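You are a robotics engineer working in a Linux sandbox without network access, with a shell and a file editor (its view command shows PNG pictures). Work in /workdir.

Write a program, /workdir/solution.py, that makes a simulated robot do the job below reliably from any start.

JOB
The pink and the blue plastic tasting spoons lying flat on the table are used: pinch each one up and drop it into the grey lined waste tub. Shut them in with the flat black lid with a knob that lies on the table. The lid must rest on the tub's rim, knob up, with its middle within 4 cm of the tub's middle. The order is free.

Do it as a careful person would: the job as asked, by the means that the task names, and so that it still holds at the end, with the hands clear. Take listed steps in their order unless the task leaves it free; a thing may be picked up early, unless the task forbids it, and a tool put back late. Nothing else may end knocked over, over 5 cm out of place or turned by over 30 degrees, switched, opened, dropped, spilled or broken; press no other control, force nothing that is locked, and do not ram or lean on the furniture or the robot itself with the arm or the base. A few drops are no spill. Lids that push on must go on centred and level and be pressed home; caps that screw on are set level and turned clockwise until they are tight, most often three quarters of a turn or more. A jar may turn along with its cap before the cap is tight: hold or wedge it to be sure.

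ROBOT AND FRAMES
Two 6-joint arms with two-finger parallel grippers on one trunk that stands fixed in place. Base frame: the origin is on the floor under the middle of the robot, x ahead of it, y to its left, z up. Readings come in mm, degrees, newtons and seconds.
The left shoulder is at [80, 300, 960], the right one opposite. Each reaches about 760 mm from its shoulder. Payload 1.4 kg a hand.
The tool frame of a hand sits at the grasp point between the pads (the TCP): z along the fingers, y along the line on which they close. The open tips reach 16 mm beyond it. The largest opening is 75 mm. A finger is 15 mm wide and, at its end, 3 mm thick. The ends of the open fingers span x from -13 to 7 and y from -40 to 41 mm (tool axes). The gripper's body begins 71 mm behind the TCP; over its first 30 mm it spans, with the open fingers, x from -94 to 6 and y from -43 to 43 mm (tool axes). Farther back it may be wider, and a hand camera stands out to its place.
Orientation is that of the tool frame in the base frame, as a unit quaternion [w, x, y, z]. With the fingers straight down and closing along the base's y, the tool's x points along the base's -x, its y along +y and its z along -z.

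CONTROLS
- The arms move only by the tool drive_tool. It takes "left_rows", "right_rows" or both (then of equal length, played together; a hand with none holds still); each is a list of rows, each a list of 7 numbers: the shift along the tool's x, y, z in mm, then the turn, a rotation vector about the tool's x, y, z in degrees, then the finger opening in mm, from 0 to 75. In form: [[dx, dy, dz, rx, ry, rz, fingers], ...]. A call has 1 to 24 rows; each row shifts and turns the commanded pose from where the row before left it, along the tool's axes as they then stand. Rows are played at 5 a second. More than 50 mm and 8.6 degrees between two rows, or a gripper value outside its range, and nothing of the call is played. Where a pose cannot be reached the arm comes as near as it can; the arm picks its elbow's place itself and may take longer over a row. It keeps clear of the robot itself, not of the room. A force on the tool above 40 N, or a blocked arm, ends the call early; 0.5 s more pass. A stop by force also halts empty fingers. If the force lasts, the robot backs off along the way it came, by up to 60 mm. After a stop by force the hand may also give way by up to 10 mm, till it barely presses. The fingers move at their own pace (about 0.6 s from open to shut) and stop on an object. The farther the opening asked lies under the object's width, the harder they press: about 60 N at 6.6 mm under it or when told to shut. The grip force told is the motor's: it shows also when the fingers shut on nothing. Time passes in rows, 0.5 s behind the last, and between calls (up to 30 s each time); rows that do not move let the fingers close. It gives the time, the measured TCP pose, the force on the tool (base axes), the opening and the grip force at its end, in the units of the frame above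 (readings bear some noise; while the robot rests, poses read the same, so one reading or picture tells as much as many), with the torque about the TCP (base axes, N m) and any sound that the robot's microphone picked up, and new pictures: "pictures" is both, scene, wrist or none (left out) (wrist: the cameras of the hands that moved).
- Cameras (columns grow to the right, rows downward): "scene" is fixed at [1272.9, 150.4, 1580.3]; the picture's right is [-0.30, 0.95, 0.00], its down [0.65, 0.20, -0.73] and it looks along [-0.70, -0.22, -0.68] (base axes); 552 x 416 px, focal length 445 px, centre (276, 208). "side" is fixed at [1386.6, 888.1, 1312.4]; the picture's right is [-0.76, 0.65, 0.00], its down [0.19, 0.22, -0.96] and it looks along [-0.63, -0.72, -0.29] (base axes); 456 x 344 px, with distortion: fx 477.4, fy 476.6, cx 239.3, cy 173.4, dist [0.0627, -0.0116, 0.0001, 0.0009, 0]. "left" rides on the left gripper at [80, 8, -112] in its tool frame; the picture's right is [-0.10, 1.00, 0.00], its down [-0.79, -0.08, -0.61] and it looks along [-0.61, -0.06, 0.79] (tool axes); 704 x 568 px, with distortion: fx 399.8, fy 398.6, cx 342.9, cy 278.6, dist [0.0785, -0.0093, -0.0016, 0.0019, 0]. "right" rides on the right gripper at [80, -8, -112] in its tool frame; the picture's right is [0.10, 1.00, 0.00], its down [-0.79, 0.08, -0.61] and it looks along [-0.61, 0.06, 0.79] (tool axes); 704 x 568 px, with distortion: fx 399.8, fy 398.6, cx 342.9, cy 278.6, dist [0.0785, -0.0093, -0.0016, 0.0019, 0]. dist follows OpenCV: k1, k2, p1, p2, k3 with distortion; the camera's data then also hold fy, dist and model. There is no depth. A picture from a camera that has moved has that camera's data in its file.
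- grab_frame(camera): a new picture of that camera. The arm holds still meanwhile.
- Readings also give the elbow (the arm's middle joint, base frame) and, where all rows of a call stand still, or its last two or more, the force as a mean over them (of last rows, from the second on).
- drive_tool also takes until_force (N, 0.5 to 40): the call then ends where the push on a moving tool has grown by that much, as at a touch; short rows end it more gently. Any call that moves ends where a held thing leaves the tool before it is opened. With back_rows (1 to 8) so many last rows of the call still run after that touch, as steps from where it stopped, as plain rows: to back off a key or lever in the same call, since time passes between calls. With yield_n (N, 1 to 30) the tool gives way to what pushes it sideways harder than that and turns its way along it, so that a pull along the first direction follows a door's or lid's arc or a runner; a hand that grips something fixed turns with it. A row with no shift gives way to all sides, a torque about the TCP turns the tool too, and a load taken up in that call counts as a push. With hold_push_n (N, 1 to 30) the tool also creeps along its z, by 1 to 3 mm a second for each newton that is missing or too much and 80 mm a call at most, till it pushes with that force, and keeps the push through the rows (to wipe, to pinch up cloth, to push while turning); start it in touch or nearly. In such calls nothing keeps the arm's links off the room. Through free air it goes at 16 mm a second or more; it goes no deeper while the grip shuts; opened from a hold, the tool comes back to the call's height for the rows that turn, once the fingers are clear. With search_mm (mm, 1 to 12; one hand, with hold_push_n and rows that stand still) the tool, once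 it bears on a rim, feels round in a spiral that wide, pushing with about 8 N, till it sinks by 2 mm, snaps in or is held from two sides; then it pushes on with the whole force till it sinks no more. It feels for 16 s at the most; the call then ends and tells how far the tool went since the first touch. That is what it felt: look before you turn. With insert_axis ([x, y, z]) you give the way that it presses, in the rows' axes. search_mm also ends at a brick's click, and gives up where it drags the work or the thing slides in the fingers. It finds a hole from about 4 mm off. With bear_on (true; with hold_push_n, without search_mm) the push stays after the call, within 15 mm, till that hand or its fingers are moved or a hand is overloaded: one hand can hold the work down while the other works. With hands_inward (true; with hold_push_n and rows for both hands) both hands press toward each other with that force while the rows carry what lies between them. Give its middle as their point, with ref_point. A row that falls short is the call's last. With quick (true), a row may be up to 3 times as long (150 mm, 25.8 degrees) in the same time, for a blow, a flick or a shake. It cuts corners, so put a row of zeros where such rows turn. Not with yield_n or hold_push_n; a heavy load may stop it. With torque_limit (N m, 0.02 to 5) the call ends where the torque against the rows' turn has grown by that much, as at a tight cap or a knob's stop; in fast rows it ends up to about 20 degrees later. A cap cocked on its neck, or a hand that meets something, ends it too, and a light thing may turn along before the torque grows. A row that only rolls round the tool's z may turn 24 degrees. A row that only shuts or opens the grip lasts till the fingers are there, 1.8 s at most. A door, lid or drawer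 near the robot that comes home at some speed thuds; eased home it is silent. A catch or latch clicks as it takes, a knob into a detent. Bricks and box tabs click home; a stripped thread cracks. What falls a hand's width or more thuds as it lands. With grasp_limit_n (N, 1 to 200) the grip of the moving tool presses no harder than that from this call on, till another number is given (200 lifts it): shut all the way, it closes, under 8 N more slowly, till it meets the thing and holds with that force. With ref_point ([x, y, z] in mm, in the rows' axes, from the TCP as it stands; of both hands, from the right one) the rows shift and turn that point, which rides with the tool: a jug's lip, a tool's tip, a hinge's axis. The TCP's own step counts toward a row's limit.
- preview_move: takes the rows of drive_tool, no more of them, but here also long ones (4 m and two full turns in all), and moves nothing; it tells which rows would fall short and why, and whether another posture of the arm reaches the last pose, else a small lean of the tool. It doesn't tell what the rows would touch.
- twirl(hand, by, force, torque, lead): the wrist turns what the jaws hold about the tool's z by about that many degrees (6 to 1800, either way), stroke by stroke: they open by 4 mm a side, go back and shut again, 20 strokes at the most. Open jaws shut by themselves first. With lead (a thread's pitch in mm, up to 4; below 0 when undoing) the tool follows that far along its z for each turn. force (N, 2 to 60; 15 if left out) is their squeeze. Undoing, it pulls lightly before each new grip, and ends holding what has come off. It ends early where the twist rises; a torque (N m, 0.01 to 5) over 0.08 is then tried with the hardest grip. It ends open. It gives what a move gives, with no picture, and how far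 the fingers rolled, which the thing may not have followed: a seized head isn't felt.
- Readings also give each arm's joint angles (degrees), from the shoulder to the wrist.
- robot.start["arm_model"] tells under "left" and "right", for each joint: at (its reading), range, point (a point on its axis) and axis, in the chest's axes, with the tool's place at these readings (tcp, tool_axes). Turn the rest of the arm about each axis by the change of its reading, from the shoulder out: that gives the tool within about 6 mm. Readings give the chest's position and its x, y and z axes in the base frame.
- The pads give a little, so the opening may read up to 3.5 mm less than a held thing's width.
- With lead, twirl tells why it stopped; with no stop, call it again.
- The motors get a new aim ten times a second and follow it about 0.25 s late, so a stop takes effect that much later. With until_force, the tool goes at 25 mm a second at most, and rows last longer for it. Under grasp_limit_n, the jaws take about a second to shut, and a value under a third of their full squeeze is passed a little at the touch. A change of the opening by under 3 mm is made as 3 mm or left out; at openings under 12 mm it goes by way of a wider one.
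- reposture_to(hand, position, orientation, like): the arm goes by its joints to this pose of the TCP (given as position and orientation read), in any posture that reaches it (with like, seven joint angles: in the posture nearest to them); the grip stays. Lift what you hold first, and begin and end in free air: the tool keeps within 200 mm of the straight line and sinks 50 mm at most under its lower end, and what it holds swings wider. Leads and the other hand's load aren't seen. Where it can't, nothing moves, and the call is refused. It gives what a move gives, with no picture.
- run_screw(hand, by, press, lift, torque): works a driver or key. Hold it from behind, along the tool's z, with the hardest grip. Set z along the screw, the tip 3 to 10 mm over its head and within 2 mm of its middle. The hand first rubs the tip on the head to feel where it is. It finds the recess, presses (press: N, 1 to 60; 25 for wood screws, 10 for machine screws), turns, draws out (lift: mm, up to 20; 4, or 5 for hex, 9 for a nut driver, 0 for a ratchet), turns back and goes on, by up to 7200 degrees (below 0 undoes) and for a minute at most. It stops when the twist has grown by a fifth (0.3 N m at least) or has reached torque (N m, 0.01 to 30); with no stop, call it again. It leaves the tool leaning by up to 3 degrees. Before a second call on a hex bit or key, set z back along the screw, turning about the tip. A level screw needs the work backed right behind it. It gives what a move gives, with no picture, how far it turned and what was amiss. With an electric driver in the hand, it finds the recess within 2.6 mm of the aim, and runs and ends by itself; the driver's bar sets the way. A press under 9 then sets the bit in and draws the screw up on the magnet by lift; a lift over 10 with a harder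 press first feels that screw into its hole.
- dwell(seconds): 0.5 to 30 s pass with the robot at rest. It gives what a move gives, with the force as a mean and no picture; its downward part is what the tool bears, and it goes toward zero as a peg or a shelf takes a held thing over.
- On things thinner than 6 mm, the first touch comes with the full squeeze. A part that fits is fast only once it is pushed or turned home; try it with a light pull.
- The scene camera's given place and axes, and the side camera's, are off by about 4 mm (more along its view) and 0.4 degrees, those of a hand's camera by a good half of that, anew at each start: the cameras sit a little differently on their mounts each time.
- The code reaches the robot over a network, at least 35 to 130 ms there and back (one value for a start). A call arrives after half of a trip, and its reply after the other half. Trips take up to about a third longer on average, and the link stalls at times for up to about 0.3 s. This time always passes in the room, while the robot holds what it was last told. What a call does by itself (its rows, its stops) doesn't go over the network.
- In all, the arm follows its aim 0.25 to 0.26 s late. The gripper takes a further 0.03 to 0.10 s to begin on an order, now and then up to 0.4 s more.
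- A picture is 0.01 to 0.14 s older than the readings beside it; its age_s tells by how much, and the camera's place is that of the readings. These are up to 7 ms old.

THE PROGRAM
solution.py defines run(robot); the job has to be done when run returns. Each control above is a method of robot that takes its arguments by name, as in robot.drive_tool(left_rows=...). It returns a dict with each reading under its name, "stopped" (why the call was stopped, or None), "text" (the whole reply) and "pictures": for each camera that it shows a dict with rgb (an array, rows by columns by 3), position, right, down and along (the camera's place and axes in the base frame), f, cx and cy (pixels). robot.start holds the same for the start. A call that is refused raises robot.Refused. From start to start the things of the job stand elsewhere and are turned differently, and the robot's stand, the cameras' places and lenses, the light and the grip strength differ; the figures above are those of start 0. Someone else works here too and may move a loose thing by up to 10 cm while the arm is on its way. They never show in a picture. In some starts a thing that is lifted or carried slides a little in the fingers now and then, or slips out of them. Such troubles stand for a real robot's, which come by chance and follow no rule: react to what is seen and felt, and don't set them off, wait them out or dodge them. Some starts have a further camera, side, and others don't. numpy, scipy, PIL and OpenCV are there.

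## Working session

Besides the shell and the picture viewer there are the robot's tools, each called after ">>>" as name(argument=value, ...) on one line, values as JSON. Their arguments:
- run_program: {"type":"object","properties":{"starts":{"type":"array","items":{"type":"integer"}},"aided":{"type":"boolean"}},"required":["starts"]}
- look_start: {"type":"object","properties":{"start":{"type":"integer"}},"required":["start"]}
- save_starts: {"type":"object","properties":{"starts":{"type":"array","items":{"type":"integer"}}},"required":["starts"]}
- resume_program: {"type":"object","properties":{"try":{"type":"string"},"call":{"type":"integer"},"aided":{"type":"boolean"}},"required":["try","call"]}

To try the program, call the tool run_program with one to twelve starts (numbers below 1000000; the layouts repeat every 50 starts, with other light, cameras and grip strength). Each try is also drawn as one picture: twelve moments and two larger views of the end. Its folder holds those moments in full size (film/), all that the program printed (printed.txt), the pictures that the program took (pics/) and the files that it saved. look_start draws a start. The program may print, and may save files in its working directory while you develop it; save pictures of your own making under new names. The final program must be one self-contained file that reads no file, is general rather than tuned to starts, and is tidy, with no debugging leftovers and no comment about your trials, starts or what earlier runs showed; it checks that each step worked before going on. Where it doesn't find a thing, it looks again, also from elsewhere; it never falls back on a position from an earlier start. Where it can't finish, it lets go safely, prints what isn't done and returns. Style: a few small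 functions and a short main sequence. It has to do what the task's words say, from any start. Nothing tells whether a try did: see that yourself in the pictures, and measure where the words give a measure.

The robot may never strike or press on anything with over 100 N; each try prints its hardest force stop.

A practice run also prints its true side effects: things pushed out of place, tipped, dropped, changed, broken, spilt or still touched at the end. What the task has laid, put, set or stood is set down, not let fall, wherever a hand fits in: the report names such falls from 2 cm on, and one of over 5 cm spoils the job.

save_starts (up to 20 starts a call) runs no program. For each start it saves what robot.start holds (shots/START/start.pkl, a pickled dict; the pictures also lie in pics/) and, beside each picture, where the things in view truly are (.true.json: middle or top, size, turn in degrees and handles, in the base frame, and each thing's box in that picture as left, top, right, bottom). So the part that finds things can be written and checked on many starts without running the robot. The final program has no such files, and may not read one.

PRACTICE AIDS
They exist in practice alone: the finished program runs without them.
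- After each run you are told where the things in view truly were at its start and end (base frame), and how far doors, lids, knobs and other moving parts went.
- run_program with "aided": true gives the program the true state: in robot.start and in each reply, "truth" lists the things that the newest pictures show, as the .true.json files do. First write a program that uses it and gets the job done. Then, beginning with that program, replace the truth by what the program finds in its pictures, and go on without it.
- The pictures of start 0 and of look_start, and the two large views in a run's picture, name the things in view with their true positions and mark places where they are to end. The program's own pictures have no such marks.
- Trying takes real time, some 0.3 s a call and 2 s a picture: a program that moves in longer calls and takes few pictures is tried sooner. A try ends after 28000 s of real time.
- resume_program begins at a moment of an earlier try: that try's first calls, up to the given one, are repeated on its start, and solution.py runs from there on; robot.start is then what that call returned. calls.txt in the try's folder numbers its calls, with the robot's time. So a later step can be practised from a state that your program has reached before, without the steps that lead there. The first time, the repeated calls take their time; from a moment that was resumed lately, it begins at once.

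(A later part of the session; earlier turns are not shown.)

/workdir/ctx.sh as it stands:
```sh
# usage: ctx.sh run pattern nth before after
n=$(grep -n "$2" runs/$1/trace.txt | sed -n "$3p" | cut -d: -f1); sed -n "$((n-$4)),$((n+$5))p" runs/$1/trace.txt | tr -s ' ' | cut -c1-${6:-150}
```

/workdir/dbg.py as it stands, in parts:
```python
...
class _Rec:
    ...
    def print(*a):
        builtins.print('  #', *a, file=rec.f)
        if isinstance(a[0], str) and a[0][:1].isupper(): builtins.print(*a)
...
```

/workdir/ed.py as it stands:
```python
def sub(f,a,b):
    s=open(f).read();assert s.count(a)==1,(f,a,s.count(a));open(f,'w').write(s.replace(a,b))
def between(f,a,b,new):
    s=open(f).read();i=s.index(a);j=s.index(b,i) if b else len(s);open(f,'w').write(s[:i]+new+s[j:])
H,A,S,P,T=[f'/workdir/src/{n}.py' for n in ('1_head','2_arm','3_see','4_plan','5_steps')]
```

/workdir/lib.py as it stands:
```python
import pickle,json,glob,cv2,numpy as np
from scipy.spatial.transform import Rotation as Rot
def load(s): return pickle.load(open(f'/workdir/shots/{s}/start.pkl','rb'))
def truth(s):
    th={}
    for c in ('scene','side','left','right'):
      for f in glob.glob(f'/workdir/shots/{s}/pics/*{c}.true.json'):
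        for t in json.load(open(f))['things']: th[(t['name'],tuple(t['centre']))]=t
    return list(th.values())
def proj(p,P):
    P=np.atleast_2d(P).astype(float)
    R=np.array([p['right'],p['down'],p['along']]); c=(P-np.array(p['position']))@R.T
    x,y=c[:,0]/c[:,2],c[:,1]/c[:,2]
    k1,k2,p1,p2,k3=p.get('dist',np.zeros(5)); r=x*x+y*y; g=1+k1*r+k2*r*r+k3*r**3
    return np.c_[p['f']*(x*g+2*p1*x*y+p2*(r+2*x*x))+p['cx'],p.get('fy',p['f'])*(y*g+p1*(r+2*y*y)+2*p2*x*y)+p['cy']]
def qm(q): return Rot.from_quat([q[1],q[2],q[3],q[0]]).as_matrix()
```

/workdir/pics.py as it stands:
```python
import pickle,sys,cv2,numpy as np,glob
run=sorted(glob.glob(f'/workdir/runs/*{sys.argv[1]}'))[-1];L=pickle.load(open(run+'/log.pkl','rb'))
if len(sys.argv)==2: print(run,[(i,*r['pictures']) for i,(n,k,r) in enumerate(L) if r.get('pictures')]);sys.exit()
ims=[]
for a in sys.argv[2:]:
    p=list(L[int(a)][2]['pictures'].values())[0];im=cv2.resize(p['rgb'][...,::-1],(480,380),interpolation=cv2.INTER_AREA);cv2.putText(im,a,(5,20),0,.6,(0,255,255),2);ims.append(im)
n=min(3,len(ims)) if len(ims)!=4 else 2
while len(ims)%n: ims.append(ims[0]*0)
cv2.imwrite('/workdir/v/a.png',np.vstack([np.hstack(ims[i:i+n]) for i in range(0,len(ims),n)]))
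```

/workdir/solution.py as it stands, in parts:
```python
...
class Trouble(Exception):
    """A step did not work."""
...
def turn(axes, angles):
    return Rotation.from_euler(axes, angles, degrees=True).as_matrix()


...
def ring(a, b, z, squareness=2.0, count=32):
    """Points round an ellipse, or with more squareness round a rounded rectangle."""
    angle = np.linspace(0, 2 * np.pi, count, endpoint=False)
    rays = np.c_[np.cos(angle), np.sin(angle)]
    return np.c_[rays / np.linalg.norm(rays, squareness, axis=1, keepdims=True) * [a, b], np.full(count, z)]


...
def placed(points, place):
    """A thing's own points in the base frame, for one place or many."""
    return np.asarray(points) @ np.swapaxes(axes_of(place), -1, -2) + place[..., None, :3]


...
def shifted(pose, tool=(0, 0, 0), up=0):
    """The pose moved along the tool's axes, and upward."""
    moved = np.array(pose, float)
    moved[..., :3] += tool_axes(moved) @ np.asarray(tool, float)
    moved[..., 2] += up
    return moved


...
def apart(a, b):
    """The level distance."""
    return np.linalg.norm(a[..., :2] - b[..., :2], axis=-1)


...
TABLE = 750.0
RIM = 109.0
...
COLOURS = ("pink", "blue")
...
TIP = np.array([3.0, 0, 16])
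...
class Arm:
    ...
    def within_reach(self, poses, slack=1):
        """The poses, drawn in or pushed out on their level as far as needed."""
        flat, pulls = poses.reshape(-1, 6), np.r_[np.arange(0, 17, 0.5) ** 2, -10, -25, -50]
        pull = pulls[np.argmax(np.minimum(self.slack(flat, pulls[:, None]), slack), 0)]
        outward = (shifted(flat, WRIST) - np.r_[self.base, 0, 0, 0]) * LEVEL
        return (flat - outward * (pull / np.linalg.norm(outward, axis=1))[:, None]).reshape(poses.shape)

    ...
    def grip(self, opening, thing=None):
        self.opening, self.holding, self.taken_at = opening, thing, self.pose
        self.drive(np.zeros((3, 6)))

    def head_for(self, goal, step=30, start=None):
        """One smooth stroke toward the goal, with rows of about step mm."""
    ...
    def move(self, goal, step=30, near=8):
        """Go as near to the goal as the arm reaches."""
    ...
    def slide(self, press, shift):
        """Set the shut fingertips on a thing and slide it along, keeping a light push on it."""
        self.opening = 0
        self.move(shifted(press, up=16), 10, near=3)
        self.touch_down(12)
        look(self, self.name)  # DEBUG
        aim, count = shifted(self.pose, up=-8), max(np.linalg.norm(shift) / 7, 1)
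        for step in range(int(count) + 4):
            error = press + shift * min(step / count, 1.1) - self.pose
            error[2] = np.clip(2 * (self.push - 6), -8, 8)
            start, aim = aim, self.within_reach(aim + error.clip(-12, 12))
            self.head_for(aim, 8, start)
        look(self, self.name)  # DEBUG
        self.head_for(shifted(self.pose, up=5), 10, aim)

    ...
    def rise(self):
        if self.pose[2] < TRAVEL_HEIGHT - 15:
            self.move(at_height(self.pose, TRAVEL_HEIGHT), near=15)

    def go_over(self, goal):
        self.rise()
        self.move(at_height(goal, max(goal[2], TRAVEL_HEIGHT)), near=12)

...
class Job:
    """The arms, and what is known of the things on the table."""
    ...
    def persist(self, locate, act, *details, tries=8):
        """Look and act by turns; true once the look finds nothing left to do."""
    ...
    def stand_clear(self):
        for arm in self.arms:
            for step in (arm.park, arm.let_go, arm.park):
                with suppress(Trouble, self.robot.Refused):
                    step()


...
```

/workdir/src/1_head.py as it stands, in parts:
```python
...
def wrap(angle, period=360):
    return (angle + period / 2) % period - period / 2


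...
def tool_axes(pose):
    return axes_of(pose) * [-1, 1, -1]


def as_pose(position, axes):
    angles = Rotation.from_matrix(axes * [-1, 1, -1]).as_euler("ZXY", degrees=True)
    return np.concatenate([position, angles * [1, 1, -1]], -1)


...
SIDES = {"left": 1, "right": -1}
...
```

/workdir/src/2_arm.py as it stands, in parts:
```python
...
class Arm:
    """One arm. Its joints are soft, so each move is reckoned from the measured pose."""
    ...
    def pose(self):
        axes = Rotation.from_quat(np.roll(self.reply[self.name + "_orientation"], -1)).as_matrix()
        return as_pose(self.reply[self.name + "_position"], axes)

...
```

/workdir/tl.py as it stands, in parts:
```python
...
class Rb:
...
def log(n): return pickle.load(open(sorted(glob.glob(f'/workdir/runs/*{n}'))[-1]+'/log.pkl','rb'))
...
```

```bash
cd /workdir && cat > t54.py <<'E'
from tl import *
import re
np.set_printoptions(precision=0)
for run in sorted(sum([glob.glob(f'runs/{p}*') for p in sys.argv[1:]],[])):
    try: tr=open(run+'/trace.txt').read()
    except: continue
    if '# Drag' not in tr and '# Slide' not in tr: continue
    L=pickle.load(open(run+'/log.pkl','rb'));cmd={}
    for h in SIDES: p=Arm(Rb(L[0][2]),h).pose;cmd[h]=[p[:3].copy(),tool_axes(p)]
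    out=[]
    for i,(n,k,r) in enumerate(L):
        if n!='drive_tool': continue
        h='left' if 'left_rows' in k else 'right';a=Arm(Rb(r),h)
        for row in k[h+'_rows']:
            cmd[h]=[cmd[h][0]+cmd[h][1]@row[:3],cmd[h][1]@Rotation.from_rotvec(row[3:6],degrees=True).as_matrix()]
        d=as_pose(*cmd[h])-a.pose
        if a.width<1 and a.pose[2]<800: out.append(f"{-d[2]:.0f}/{np.hypot(*d[:2]):.0f}/{abs(wrap(d[3:])).max():.0f}:{a.push:.0f}"+('!' if r['stopped'] else ''))
        if r['stopped']: cmd[h]=[a.pose[:3].copy(),tool_axes(a.pose)]
    w='r lid' if '# Drag' in tr else 'spoon'
    print(run[5:],re.findall(r'# (?:Drag|Slide).*(\[[^\[]*\])',tr),[[int(float(x)) for x in m] for m in re.findall(r'TRUE %s \[(\S+), (\S+), (?:774|752)'%w,tr)]);print('   ',*out[2:])
E
python3 t54.py 021 022 024 025
```

```text
021_start109 ['[-80. -80.]'] [[754, -233], [686, -278]]
    11/1/1:2 16/3/1:2 20/5/1:4 24/9/3:4 23/12/3:6 27/30/7:5 6/12/2:2 49/27/7:10 27/29/7:4 30/38/8:5 31/41/9:4 36/47/11:5 36/50/11:5 37/53/12:7 36/54/12:6 35/53/12:5 36/54/12:6 37/55/12:6 37/55/12:6 38/58/12:7 36/57/12:7 6/7/2:1 -0/5/1:-0 -7/3/0:-2 -13/7/1:-3 -12/6/1:-2
021_start112 ['[-100.  -20.]', '[-20. -20.]'] [[774, -187], [700, -202], [684, -219]]
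    12/4/1:3 16/7/2:4 21/8/2:5 22/17/5:3 26/27/7:5 29/29/8:1 36/36/9:3 41/42/11:4 44/46/11:5 46/49/12:4 49/54/13:5 51/57/14:7 48/56/14:6 48/58/13:6 48/57/14:4 50/60/14:5 52/66/15:7 55/73/17:0! 8/6/1:1 19/15/4:2 29/25/6:4 -2/6/2:0 -0/7/2:1 4/6/1:2 8/6/1:4 13/6/1:5 15/6/1:5 18/1/0:6 18/12/2:5 22/23/4:4 26/29/6:5 27/32/7:5 29/32/7:6 30/32/7:6 2/4/1:1 -4/6/2:0 -11/6/2:-1 -17/10/3:-2 -17/9/3:-1
021_start129 ['[-40. -60.]'] [[664, -196], [627, -247]]
    -3/1/0:-1 8/3/0:2 11/3/1:3 15/3/1:5 20/3/1:6 20/8/2:4 23/16/4:5 24/31/7:4 27/41/9:3 33/44/10:6 33/46/10:6 32/49/11:6 33/48/11:5 36/53/11:7 33/49/11:8 29/48/10:4 33/52/11:9 28/48/10:6 27/43/10:6 8/5/1:4 1/4/1:-0 -5/1/0:-2 -11/5/1:-3 -10/3/1:-2
022_start150 ['[-60. -20.]'] [[771, -293], [714, -306]]
    -8/5/1:-0 -7/6/1:0 0/4/0:1 3/4/0:2 3/4/0:2 7/4/1:3 12/4/1:3 17/7/1:3 21/9/2:5 23/19/5:2 30/27/7:4 33/34/9:4 37/40/10:1 43/46/11:5 45/50/12:5 46/51/12:5 47/55/13:6 46/55/13:4 48/59/14:6 47/59/14:6 48/58/14:6 48/58/14:6 8/10/2:2 1/10/2:0 -6/7/2:-2 -12/5/1:-2 -17/9/1:-3
022_start157 ['[-20. -80.]', '[-60. -60.]'] [[742, -188], [719, -255], [655, -315]]
    11/1/0:4 16/4/1:5 21/5/2:6 21/11/3:5 24/20/5:4 28/32/7:3 33/42/10:4 37/46/10:4 40/48/10:6 40/48/11:7 39/48/11:7 37/47/10:5 38/48/10:7 36/45/9:6 37/47/9:7 36/44/9:6 35/46/9:6 34/42/9:5 7/6/1:2 1/4/1:0 -6/4/0:-0 -12/5/1:-2 -15/7/2:-3 1/4/0:2 2/2/1:-0 7/2/0:2 12/3/0:3 16/4/1:5 21/6/1:5 23/18/5:3 28/26/7:3 33/39/9:4 37/45/10:5 38/46/10:5 40/50/11:6 40/52/12:4 44/56/12:7 41/53/12:6 41/54/12:6 41/53/12:6 41/55/12:6 40/54/12:6 40/56/12:6 41/55/12:5 42/53/12:8 9/9/2:2 2/7/2:0 -5/4/1:-0 -11/4/1:-2 -14/6/2:-2
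022_start162 ['[-100.  -40.]'] [[774, -187], [679, -222]]
    14/2/1:3 18/5/1:3 23/7/2:4 26/13/4:5 27/25/7:3 33/35/9:3 39/42/10:3 44/47/12:4 47/51/12:5 49/55/13:5 50/57/13:5 51/59/14:6 51/61/14:6 50/61/14:6 49/61/14:6 48/60/13:7 46/59/13:6 46/59/14:6 46/59/13:5 47/61/14:6 46/63/14:5 48/64/15:6 8/9/2:2 2/8/2:-2 -5/5/1:-2 -11/3/1:-2 -13/6/1:-3
022_start165 ['[-120.  -80.]'] [[742, -178], [684, -128]]
   
024_start30 ['[-40.   0.]'] [[774, -307], [745, -308]]
   
024_start33 ['[-80. -80.]'] [[743, -231], [666, -292]]
    14/4/1:2 18/4/1:4 23/6/2:5 24/11/3:5 26/21/6:4 30/33/8:6 30/34/8:5 32/37/8:4 35/43/10:4 38/47/11:4 41/51/12:6 41/51/12:6 41/52/12:6 42/54/12:6 42/54/12:7 40/53/12:7 39/52/12:6 39/54/12:5 40/54/12:6 40/55/12:6 39/57/13:6 40/57/13:6 40/57/13:6 8/7/2:1 2/5/2:-1 -5/3/1:-2 -11/5/1:-2 -11/5/1:-3
025_start34 ['[-140.   40.]'] [[516, 229], [783, 312], [742, 272], [647, 312]]
    10/2/1:3 15/5/1:3 20/7/2:3 24/10/3:4 28/19/5:4 32/29/7:1 39/35/9:2 45/39/10:2 52/46/11:4 54/51/12:4 56/54/13:5 58/57/13:5 59/60/14:6 58/60/14:5 60/62/15:5 70/72/17:1! 7/6/2:2 17/16/4:3 26/26/6:2 36/35/8:6 40/41/9:4 45/46/11:4 51/51/12:4 65/65/16:0! 9/2/1:4 18/11/2:6 25/21/5:4 33/30/6:6
025_start84 ['[-140.    0.]'] [[516, 229], [783, 312], [691, 312]]
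    9/2/0:2 13/4/1:4 18/5/2:3 23/8/2:4 27/16/5:4 31/21/6:3 37/26/7:3 42/31/9:2 49/38/10:2 55/42/11:5 57/45/12:3 61/49/13:4 64/53/14:5 65/55/14:4 68/59/15:3 81/70/18:1! 7/5/1:0 18/13/3:0 27/22/6:3 37/29/7:1 47/36/9:4 53/43/11:4 60/50/12:7 62/53/13:5 75/64/16:0! 10/3/1:4 20/11/3:2 32/17/5:7
```

```bash
cd /workdir && cat > e62.py <<'E'
from ed import *
sub(A,'''            error[2] = np.clip(2 * (self.push - 6), -8, 8)
            start, aim = aim, self.within_reach(aim + error.clip(-12, 12))
            self.head_for(aim, 8, start)
''','''            error[2] = max(np.clip(2 * (self.push - 6), -8, 8), self.pose[2] - 44 - aim[2])
            goal = self.within_reach(aim + error.clip(-12, 12))
            self.head_for(goal, 8, aim)
            aim = self.pose if self.reply["stopped"] else goal
''')
sub(A,'''"""Set the shut fingertips on a thing and slide it along, keeping a light push on it."""''','''"""Slide a thing along under the shut fingertips. To keep a light push, the aim runs ahead of the hand."""''')
sub(A,'range(int(count) + 4)','range(int(count) + 5)')
E
python3 e62.py; cat > x5.py <<'E'

_drop, _placed = drop, []
def drop(job, arm, grip):
    what = arm.holding
    if what in _placed: return _drop(job, arm, grip)
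    _placed.append(what)
    if "pink" in what:
        rim = placed(ring(143, 97, RIM + 30, 4.6, 64), job.tub); i = np.argmin(apart(rim, arm.pose))
        d = rim[(i + 1) % 64] - rim[i - 1]; yaw = np.degrees(np.arctan2(d[1], d[0]))
        pose = shifted(np.r_[rim[i], arm.pose[3] + wrap(yaw - arm.pose[3], 180), 0, 4], -TIP)
        pose[3] = wrap(pose[3] + 25, 180) - 25
    else:
        b = np.degrees(np.arctan2(arm.pose[1] - 300, arm.pose[0] - 60)).clip(-8, -2)
        pose = shifted(np.r_[arm.base[:2] + 680 * turn("Z", b)[:2, 0], TABLE + 25, b + 75, -38, 10], -TIP)
    arm.go_over(pose); arm.move(pose, 20); arm.grip(40); arm.rise()
    raise Trouble("left it on purpose")

def run(robot):
    job = Job(robot)
    print("Result", [job.persist(stray_spoon, bin_spoon, c, tries=6) for c in COLOURS])
    job.stand_clear()
E
cat src/*.py x5.py dbg.py > solution.py
```

```text
(no output)
```

>>> run_program(starts=[81,85,86,88], aided=true)

```text
start 81: the program ran to its end; ended at 428 s after 300 calls; force stops 0; side effects: none; picture: runs/026_start81/film.png
truly, at the start (base frame, mm): tasting spoon middle [506.0, 226.0, 752.0], turned -170.0 degrees; lined waste tub middle [430.0, 36.0, 810.0], turned 0.0 degrees; tasting spoon middle [692.0, 206.0, 752.0], turned 137.0 degrees; chocolate hopper lid middle [476.0, -211.0, 774.0], turned -5.0 degrees; blue striped paper cup middle [605.0, 390.0, 786.0], turned 60.0 degrees; pink striped paper cup middle [605.0, 490.0, 786.0], turned 10.0 degrees; data lead plug middle [678.0, -315.0, 753.0], turned -165.0 degrees; sundae bowl middle [390.0, -620.0, 773.0], turned -90.0 degrees; paper cup middle [605.0, 590.0, 786.0], turned -40.0 degrees; data lead plug middle [706.0, -502.0, 753.0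], turned -140.0 degrees; tasting spoon middle [757.0, 445.0, 752.0], turned -85.0 degrees; green striped paper cup middle [715.0, 590.0, 786.0], turned 160.0 degrees; kitchen scale middle [650.0, -640.0, 759.0], turned -90.0 degrees
truly, at the end (base frame, mm): tasting spoon middle [419.0, 29.0, 756.0], turned 101.0 degrees; lined waste tub middle [430.0, 36.0, 810.0], turned 0.0 degrees; tasting spoon middle [429.0, 32.0, 760.0], turned 102.0 degrees; chocolate hopper lid middle [476.0, -211.0, 774.0], turned -5.0 degrees; sundae bowl middle [390.0, -620.0, 773.0], turned -90.0 degrees; sundae bowl middle [390.0, -755.0, 773.0], turned -90.0 degrees; paper cup middle [605.0, 590.0, 786.0], turned -40.0 degrees; pink striped paper cup middle [605.0, 490.0, 786.0], turned 10.0 degrees; kitchen scale tare button middle [564.0, -695.0, 769.0], slid to -0.0 (shut 0.0, open 2.0); paper cup middle [610.0, 690.0, 786.0], turned -90.0 degrees; blue striped paper cup middle [605.0, 390.0, 786.0], turned 60.0 degrees; kitchen scale middle [650.0, -640.0, 759.0], turned -90.0 degrees; dial middle [580.0, -820.0, 798.0], turned to 0.0 degrees (shut 0.0, open 355.0); kitchen timer middle [580.0, -820.0, 767.0], turned -90.0 degrees; green striped paper cup middle [715.0, 590.0, 786.0], turned 160.0 degrees; measuring jug middle [420.0, -960.0, 822.0], turned -70.0 degrees
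truly, parts that move: kitchen scale tare button slides from 0 (shut) to 2 (open) mm: -0 at the start, -0 to -0 on the way, -0 at the end; dial turns from 0 (shut) to 355 (open) degrees: 0 at the start, 0 to 0 on the way, 0 at the end
Trouble: the pink spoon is not where it was seen
Pinch pink left [  6. 180.   0.  24.] 6.0
Trouble: left it on purpose
Slide pink left [  36. -135.  -12.  -18.] [ 0. 60.]
Slide pink left [  36. -150.  -24.    0.] [ 0. 60.]
Pinch pink left [-26. 173.   0.   0.] 7.8
Pinch blue left [  6. 187.   0.  40.] 6.0
Trouble: left it on purpose
Slide blue left [36. 30. 36.  6.] [-140.   40.]
Pinch blue left [-10. 173.   0.  16.] 6.5
Result [True, True]
calls 301

start 85: the program ran to its end; ended at 859 s after 554 calls; force stops 0; side effects: waste tub was pushed out of place; picture: runs/026_start85/film.png
truly, at the start (base frame, mm): tasting spoon middle [257.0, 159.0, 752.0], turned 91.0 degrees; lined waste tub middle [481.0, -17.0, 810.0], turned 45.0 degrees; tasting spoon middle [491.0, 182.0, 752.0], turned 37.0 degrees; chocolate hopper lid middle [646.0, -191.0, 774.0], turned -67.0 degrees; blue striped paper cup middle [329.0, 385.0, 786.0], turned 105.0 degrees; pink striped paper cup middle [258.0, 456.0, 786.0], turned 55.0 degrees; tasting spoon middle [397.0, 532.0, 752.0], turned -40.0 degrees; small white ice cream cup middle [753.0, 449.0, 804.0], turned -100.0 degrees
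truly, at the end (base frame, mm): tasting spoon middle [393.0, 23.0, 752.0], turned -132.0 degrees; lined waste tub middle [588.0, -13.0, 822.0], turned 47.0 degrees; tasting spoon middle [609.0, -31.0, 771.0], turned 178.0 degrees; chocolate hopper lid middle [646.0, -192.0, 774.0], turned -67.0 degrees; pink striped paper cup middle [258.0, 456.0, 786.0], turned 55.0 degrees; tasting spoon middle [397.0, 532.0, 752.0], turned -40.0 degrees; blue striped paper cup middle [329.0, 385.0, 786.0], turned 105.0 degrees
Pinch pink left [-10. 180.   0.   4.] 7.1
Trouble: left it on purpose
Slide pink right [ 36. -75.   0. -24.] [-20. 140.]
Slide pink right [ -10. -105.   -6.  -24.] [-80.  60.]
Slide pink right [-42. -90.   0. -24.] [-80.  60.]
Slide pink right [ 36. -90.   6. -18.] [-60.  80.]
Slide pink right [ 36. -75. -12. -18.] [-40. 140.]
Pinch blue left [-10.   0.   0.  -4.] 6.1
Trouble: left it on purpose
Slide blue left [ -42. -135.   30.   36.] [-140.  100.]
Pinch blue left [-10. 201.   0.   0.] 6.8
Trouble: the left arm did not get to its goal
Pinch blue left [-10. 180.   0. -12.] 7.1
Result [False, True]
calls 555

start 86: the program ran to its end; ended at 334 s after 223 calls; force stops 0; side effects: none; picture: runs/026_start86/film.png
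truly, at the start (base frame, mm): tasting spoon middle [481.0, 158.0, 752.0], turned -132.0 degrees; lined waste tub middle [494.0, -46.0, 810.0], turned 45.0 degrees; tasting spoon middle [603.0, 276.0, 752.0], turned -42.0 degrees; chocolate hopper lid middle [767.0, -298.0, 774.0], turned 23.0 degrees; blue striped paper cup middle [364.0, 350.0, 786.0], turned 105.0 degrees; pink striped paper cup middle [293.0, 421.0, 786.0], turned 55.0 degrees; tasting spoon middle [433.0, 496.0, 752.0], turned -40.0 degrees; paper cup middle [223.0, 491.0, 786.0], turned 5.0 degrees; green striped paper cup middle [301.0, 569.0, 786.0], turned -155.0 degrees; paper cup middle [156.0, 566.0, 786.0], turned -45.0 degrees; paper cup middle [233.0, 643.0, 786.0], turned 155.0 degrees; small white ice cream cup middle [788.0, 414.0, 804.0], turned -100.0 degrees
truly, at the end (base frame, mm): tasting spoon middle [484.0, -62.0, 756.0], turned 121.0 degrees; lined waste tub middle [494.0, -46.0, 810.0], turned 45.0 degrees; tasting spoon middle [452.0, -88.0, 759.0], turned 38.0 degrees; chocolate hopper lid middle [767.0, -298.0, 774.0], turned 23.0 degrees; green striped paper cup middle [301.0, 569.0, 786.0], turned -155.0 degrees; paper cup middle [223.0, 491.0, 786.0], turned 5.0 degrees; pink striped paper cup middle [293.0, 421.0, 786.0], turned 55.0 degrees; paper cup middle [233.0, 643.0, 786.0], turned 155.0 degrees; paper cup middle [156.0, 566.0, 786.0], turned -45.0 degrees; tasting spoon middle [433.0, 496.0, 752.0], turned -40.0 degrees; blue striped paper cup middle [364.0, 350.0, 786.0], turned 105.0 degrees; serving tray middle [392.0, 746.0, 758.0], turned -43.0 degrees
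Trouble: the pink spoon is not where it was seen
Pinch pink left [-26. 173.   0.  20.] 7.5
Trouble: left it on purpose
Pinch pink left [  6. 187.  -3.  28.] 5.8
Pinch blue left [-10.   0.   0.  24.] 6.0
Trouble: left it on purpose
Slide blue left [ -42. -120.   30.   24.] [-140.   20.]
Pinch blue left [-26. 194.   0.  -4.] 7.5
Result [True, True]
calls 224

start 88: the program ran to its end; ended at 225 s after 144 calls; force stops 0; side effects: none; picture: runs/026_start88/film.png
truly, at the start (base frame, mm): tasting spoon middle [314.0, 82.0, 752.0], turned 167.0 degrees; lined waste tub middle [561.0, -6.0, 810.0], turned 45.0 degrees; tasting spoon middle [364.0, 229.0, 752.0], turned 88.0 degrees; chocolate hopper lid middle [653.0, -245.0, 774.0], turned 119.0 degrees; blue striped paper cup middle [293.0, 350.0, 786.0], turned 105.0 degrees; tasting spoon middle [362.0, 496.0, 752.0], turned -40.0 degrees; pink striped paper cup middle [223.0, 421.0, 786.0], turned 55.0 degrees; paper cup middle [152.0, 491.0, 786.0], turned 5.0 degrees; green striped paper cup middle [230.0, 569.0, 786.0], turned -155.0 degrees; small white ice cream cup middle [718.0, 414.0, 804.0], turned -100.0 degrees; paper cup middle [163.0, 643.0, 786.0], turned 155.0 degrees
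truly, at the end (base frame, mm): tasting spoon middle [604.0, -18.0, 756.0], turned -150.0 degrees; lined waste tub middle [561.0, -6.0, 810.0], turned 45.0 degrees; tasting spoon middle [813.0, 145.0, 752.0], turned -116.0 degrees; chocolate hopper lid middle [653.0, -245.0, 774.0], turned 119.0 degrees; green striped paper cup middle [230.0, 569.0, 786.0], turned -155.0 degrees; tasting spoon middle [362.0, 496.0, 752.0], turned -40.0 degrees; pink striped paper cup middle [223.0, 421.0, 786.0], turned 55.0 degrees; paper cup middle [152.0, 491.0, 786.0], turned 5.0 degrees; paper cup middle [163.0, 643.0, 786.0], turned 155.0 degrees; blue striped paper cup middle [293.0, 350.0, 786.0], turned 105.0 degrees; serving tray middle [322.0, 746.0, 758.0], turned -43.0 degrees; paper cup middle [85.0, 566.0, 786.0], turned -45.0 degrees; sponge middle [445.0, 912.0, 766.0]
Pinch pink left [-10. 180.   0.   4.] 7.0
Trouble: left it on purpose
Pinch pink left [-26. 173.  -3. -20.] 7.8
Pinch blue left [-10. 180.   0.   4.] 6.8
Trouble: left it on purpose
Trouble: the blue spoon is not where it was seen
Trouble: the blue spoon is out of reach
Trouble: the blue spoon is out of reach
Trouble: the blue spoon is out of reach
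Trouble: the blue spoon is out of reach
Result [True, False]
calls 145
```

```bash
cd /workdir && for r in runs/026_*; do echo $r; grep -o 'TRUE spoon [^;]*75[0-9].0[^;]*\|TRUE e tub[^;]*\|# choice[^]]*\|# Slide\|# Trouble.*\|stopped in.\{50\}' $r/trace.txt | sed 's/np.float64//g; s/\.0//g; s/TRUE //' | tr '\n' ' '; echo; done
```

```text
runs/026_start81
spoon [506, 226, 752] -170 0 e tub [430, 36, 810] 0 0 spoon [692, 206, 752] 137 0 # choice [(0), (5) # Trouble: the pink spoon is not where it was seen spoon [570, 297, 752] -174 0 # choice [(0.6), (5) # Trouble: left it on purpose spoon [478, 145, 752] 177 0 # choice [(14.6), (5.5) # Slide spoon [478, 148, 752] 176 0 # choice [(12.5), (5.5) # Slide spoon [474, 211, 752] 175 0 # choice [(1.1), (5) spoon [418, 28, 756] 101 0 # choice [(1.8), (5.5) # Trouble: left it on purpose spoon [734, 212, 752] -135 0 # choice [(35.7), (6.1) # Slide spoon [575, 254, 752] -142 0 # choice [(1.1), (5) spoon [419, 29, 756] 101 0 
runs/026_start85
spoon [257, 159, 752] 91 0 e tub [481, -17, 810] 45 0 spoon [491, 182, 752] 37 0 spoon [397, 532, 752] -40 0 # choice [(0), (5) # Trouble: left it on purpose spoon [378, 21, 752] -129 0 # choice [(24.5), (8.8) # Slide spoon [381, 24, 752] -129 0 # choice [(25), (9.4) # Slide spoon [384, 23, 752] -130 0 # choice [(24.7), (10.2) # Slide spoon [387, 23, 752] -130 0 # choice [(23.4), (9.9) # Slide spoon [390, 22, 752] -130 0 e tub [509, 60, 827] 55 81 # choice [(24.6), (11.2) # Slide spoon [393, 23, 752] -132 0 # choice [(0.1), (5) # Trouble: left it on purpose e tub [516, 51, 827] 48 81 spoon [752, 209, 752] 68 0 # choice [(inf), (7.9) # Slide e tub [500, 41, 827] 49 81 spoon [591, 312, 752] 56 0 # choice [(1.8), (5) e tub [498, 42, 826] 49 82 stopped in row 4 (left hand): the arm was blocked (hand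 on s # Trouble: the left arm did not get to its goal e tub [501, 41, 827] 49 81 spoon [492, 325, 752] 79 0 # choice [(1), (5) e tub [584, -27, 826] 50 10 e tub [588, -13, 822] 47 7 
runs/026_start86
spoon [481, 158, 752] -132 0 e tub [494, -46, 810] 45 0 spoon [603, 276, 752] -42 0 spoon [433, 496, 752] -40 0 # choice [(0), (5) # Trouble: the pink spoon is not where it was seen spoon [554, 181, 752] -130 0 # choice [(1.1), (5.1) # Trouble: left it on purpose spoon [441, 146, 752] 167 0 # choice [(1.7), (5) spoon [484, -62, 756] 121 0 # choice [(0.3), (5) # Trouble: left it on purpose spoon [741, 278, 752] 60 0 # choice [(51.2), (6.7) # Slide spoon [578, 304, 752] 59 0 # choice [(1.2), (5) spoon [452, -88, 759] 38 2 
runs/026_start88
spoon [314, 82, 752] 167 0 e tub [561, -6, 810] 45 0 spoon [364, 229, 752] 88 0 spoon [362, 496, 752] -40 0 # choice [(0), (5) # Trouble: left it on purpose spoon [399, 5, 752] -98 0 # choice [(2.5), (5.1) spoon [604, -18, 756] -150 0 # choice [(0), (5) # Trouble: left it on purpose spoon [731, 196, 752] -102 0 # choice [(inf), (6.8) # Trouble: the blue spoon is not where it was seen spoon [813, 145, 752] -116 0 # choice [(inf), (inf) # Trouble: the blue spoon is out of reach # choice [(inf), (inf) # Trouble: the blue spoon is out of reach # choice [(inf), (inf) # Trouble: the blue spoon is out of reach # choice [(inf), (inf) # Trouble: the blue spoon is out of reach 
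```

```bash
cd /workdir && sh ctx.sh 026_start85 '# Slide' 1 7 12 110; echo; sh ctx.sh 026_start85 '# Slide' 4 8 9 110;  echo; sh ctx.sh 026_start85 '55.0 81' 1 12 0 110; echo; sh ctx.sh 026_start81 '# Slide' 1 3 10 110; for r in 81 85; do grep -A12 '# Slide pink' runs/026_start$r/trace.txt | grep grab | tr '\n' ' '; done
```

```text
51 t=92 r n=7 [331.8 -1. 829.4 152.6 -1.4 -23.8] w=44.9 g=0 F=[-0.1, 0.3, 2.5] 
52 t=93 r n=3 [329. -6. 819.3 152.7 0. -23.8] w=44.9 g=0 F=[-1.0, -3.2, 1.3] 
53 grab_frame right
 # spoon pink 0.94 [375.8 21.5 752.7 230.6 0.2 0.9]
54 t=95 r n=3 [333.6 1.6 799.1 155.7 1.1 -24.1] w=44.9 g=0 F=[-1.4, -1.8, 1.6] 
55 grab_frame right
 # spoon pink 0.93 [376.3 21.8 752.9 230.6 0.9 0.7]
 # Slide pink right [ 36. -75. 0. -24.] [-20. 140.]
56 t=97 r n=4 [345. 1.2 784.8 155.6 0.4 -24.5] w=0.0 g=39 F=[-3.0, -4.3, 3.6] 
57 t=98 r n=3 [345.6 -2.8 783.8 155.5 1.3 -24.6] w=0.0 g=39 F=[-1.6, -4.0, 1.4] 
58 t=100 r n=5 [345.4 -3.5 773. 155.4 1.5 -24.6] w=0.0 g=39 F=[-0.5, -2.6, 1.7] 
59 t=101 r n=4 [346.2 -2.4 771.3 155.5 1.4 -24.8] w=0.0 g=38 F=[-1.6, -1.3, 2.9] 
60 t=103 r n=4 [348. -2.9 770.8 155.5 1.2 -25.4] w=0.0 g=39 F=[-2.1, -2.2, 5.8] 
61 t=104 r n=4 [350. -2.8 770.3 155.5 1.1 -26.6] w=0.0 g=39 F=[-2.5, -1.7, 6.7] 
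62 grab_frame right
63 t=106 r n=4 [349.6 -2.3 770.1 155.5 1. -26.4] w=0.0 g=38 F=[0.9, 3.1, 4.1] 
64 t=107 r n=4 [346.6 0.5 769.5 155.6 0.8 -25.7] w=0.0 g=39 F=[-2.0, -2.0, 5.6] 
65 t=108 r n=4 [341. 9.5 765.6 155.4 1.5 -23.4] w=0.0 g=38 F=[-0.9, -4.9, 5.1] 
66 t=110 r n=4 [340.8 10.1 765.4 155.1 2.4 -24.6] w=0.0 g=39 F=[-0.2, -5.3, 5.4] 
67 t=111 r n=4 [340.4 11.9 765.2 154.8 3.3 -25.7] w=0.0 g=38 F=[-1.3, -8.5, 7.9] 

221 t=358 r n=5 [359.4 13.3 810.1 136.2 7.3 -15.3] w=45.6 g=0 F=[5.2, 9.4, -1.6] 
222 t=359 r n=3 [357.7 8.7 826.3 135.8 7.2 -17. ] w=45.6 g=0 F=[3.4, 4.8, -3.0] 
223 grab_frame right
 # spoon pink 0.94 [383.9 24.2 754. 229.9 -0.1 1.9]
224 t=362 r n=3 [354.2 14.5 813.6 138.9 6.7 -17.7] w=45.6 g=0 F=[0.0, 0.5, 1.2] 
225 t=363 r n=3 [351.8 12.1 802.4 140. 7.6 -18.1] w=45.6 g=0 F=[0.5, -1.4, 1.4] 
226 grab_frame right
 # spoon pink 0.94 [383.9 23.4 753. 229.8 -0.2 2.1]
 # Slide pink right [ 36. -90. 6. -18.] [-60. 80.]
227 t=366 r n=4 [354.1 4.9 786. 140.3 8.1 -18. ] w=0.0 g=40 F=[1.3, 2.3, 0.8] 
228 t=367 r n=5 [353.5 3.9 774.8 140.3 8.4 -18. ] w=0.0 g=40 F=[-1.2, -1.7, 1.6] 
229 t=368 r n=4 [354. 4.1 769.6 140.3 8.3 -17.9] w=0.0 g=40 F=[-1.5, -0.4, 2.4] 
230 t=370 r n=4 [354.4 4.3 769.2 140.3 8.3 -17.9] w=0.0 g=39 F=[-3.5, -3.7, 4.1] 
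231 t=371 r n=4 [354.9 4.3 768.9 140.3 8.2 -18.3] w=0.0 g=40 F=[-2.2, -2.6, 5.2] 
232 grab_frame right
233 t=372 r n=3 [355.5 4.1 768.5 140.3 8.1 -18.2] w=0.0 g=39 F=[-2.6, -1.8, 5.3] 
234 t=374 r n=3 [355.3 4.6 768.5 140. 8.3 -18.5] w=0.0 g=39 F=[-1.0, 0.0, 5.0] 
235 t=375 r n=4 [352.8 6.7 768. 139.4 8.2 -19.1] w=0.0 g=40 F=[-2.1, -4.6, 6.1] 

248 t=392 r n=4 [296.2 84. 766.7 139.7 8.3 -18.9] w=0.0 g=39 F=[2.4, -8.2, 5.9] 
249 t=393 r n=4 [290.3 90.8 767. 139.7 8.3 -18.1] w=0.0 g=40 F=[4.1, -3.4, 6.0] 
250 t=394 r n=3 [290.3 90.8 767.1 139.8 8.1 -18.3] w=0.0 g=40 F=[5.5, 3.4, 6.1] 
251 t=395 r n=3 [290.4 90.7 767.1 139.9 8.1 -18.1] w=0.0 g=39 F=[5.1, 2.7, 6.1] 
252 grab_frame right
253 t=397 r n=7 [292.1 87.4 769.2 140. 8.4 -18.5] w=0.0 g=39 F=[-3.3, -6.5, 1.0] 
254 t=399 r n=3 [291.4 86.4 770.2 139.8 8.8 -18.7] w=0.0 g=40 F=[0.5, -1.0, 0.5] 
255 t=400 r n=3 [290.9 83.2 772.8 139.8 9.6 -18.9] w=0.0 g=40 F=[-1.0, -0.4, -0.5] 
256 t=402 r n=9 [273.3 54.1 822.9 140.1 9.6 -18.6] w=0.0 g=39 F=[2.7, 6.2, -1.0] 
257 t=405 r n=11 [ 201.5 -140.7 961.3 140.3 8.8 -18.3] w=0.0 g=40 F=[0.8, 3.0, -0.6] 
258 t=410 r n=24 [ 346.3 -372.9 960.2 18.7 3.1 -0.3] w=0.0 g=39 F=[-6.3, 1.1, -2.4] 
259 t=414 r n=16 [ 311.2 -555.6 960.6 -46. 0.6 10. ] w=0.0 g=39 F=[-1.5, 1.6, -1.1] 
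260 grab_frame scene TRUE spoon [390.0, 22.0, 752.0] -130.0 0; TRUE e tub [509.0, 60.0, 827.0] 55.0 81;

67 t=97 l n=4 [449.1 161.1 798.7 42. -12.3 -17.7] w=45.0 g=0 F=[1.3, 0.4, 2.2] 
68 grab_frame left
 # spoon pink 0.96 [475.8 140.5 752. 177. -1. -0.2]
 # Slide pink left [ 36. -135. -12. -18.] [ 0. 60.]
69 t=100 l n=4 [443.2 147.1 784.2 41.8 -11.6 -17.2] w=0.0 g=44 F=[0.4, 0.3, 3.8] 
70 t=102 l n=5 [443.3 147.7 772.7 41.8 -11.6 -17.2] w=0.0 g=44 F=[0.0, 0.9, 2.4] 
71 t=103 l n=4 [443.5 147.3 771.2 41.8 -11.6 -17.2] w=0.0 g=44 F=[-2.0, 1.3, 4.8] 
72 t=104 l n=4 [443.8 147.1 770.7 41.8 -11.7 -17.1] w=0.0 g=44 F=[-1.6, 1.2, 5.7] 
73 t=106 l n=4 [443.7 147.3 770.1 42.2 -12. -17.6] w=0.0 g=44 F=[-4.8, 2.3, 8.5] 
74 grab_frame left
75 t=107 l n=3 [443.7 147.6 770.8 42.1 -11.8 -17.8] w=0.0 g=44 F=[-1.2, 0.2, 4.9] 
76 t=108 l n=4 [444.5 150.5 770.4 41.8 -11.9 -17.5] w=0.0 g=44 F=[1.7, -0.9, 4.8] 
77 t=110 l n=4 [444.4 166. 765.9 41.4 -11.1 -16.5] w=0.0 g=44 F=[1.5, -1.5, 4.6] 
78 t=111 l n=3 [444.1 167.1 765.6 42.1 -11.9 -17.5] w=0.0 g=44 F=[2.5, -1.2, 4.4] 
74 grab_frame left 111 grab_frame left 62 grab_frame right 122 grab_frame right 178 grab_frame right 232 grab_frame right 282 grab_frame right 
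```

```bash
cd /workdir && python3 pics.py 026_start85 55 62 122 178 232 260
```

```text
(no output)
```

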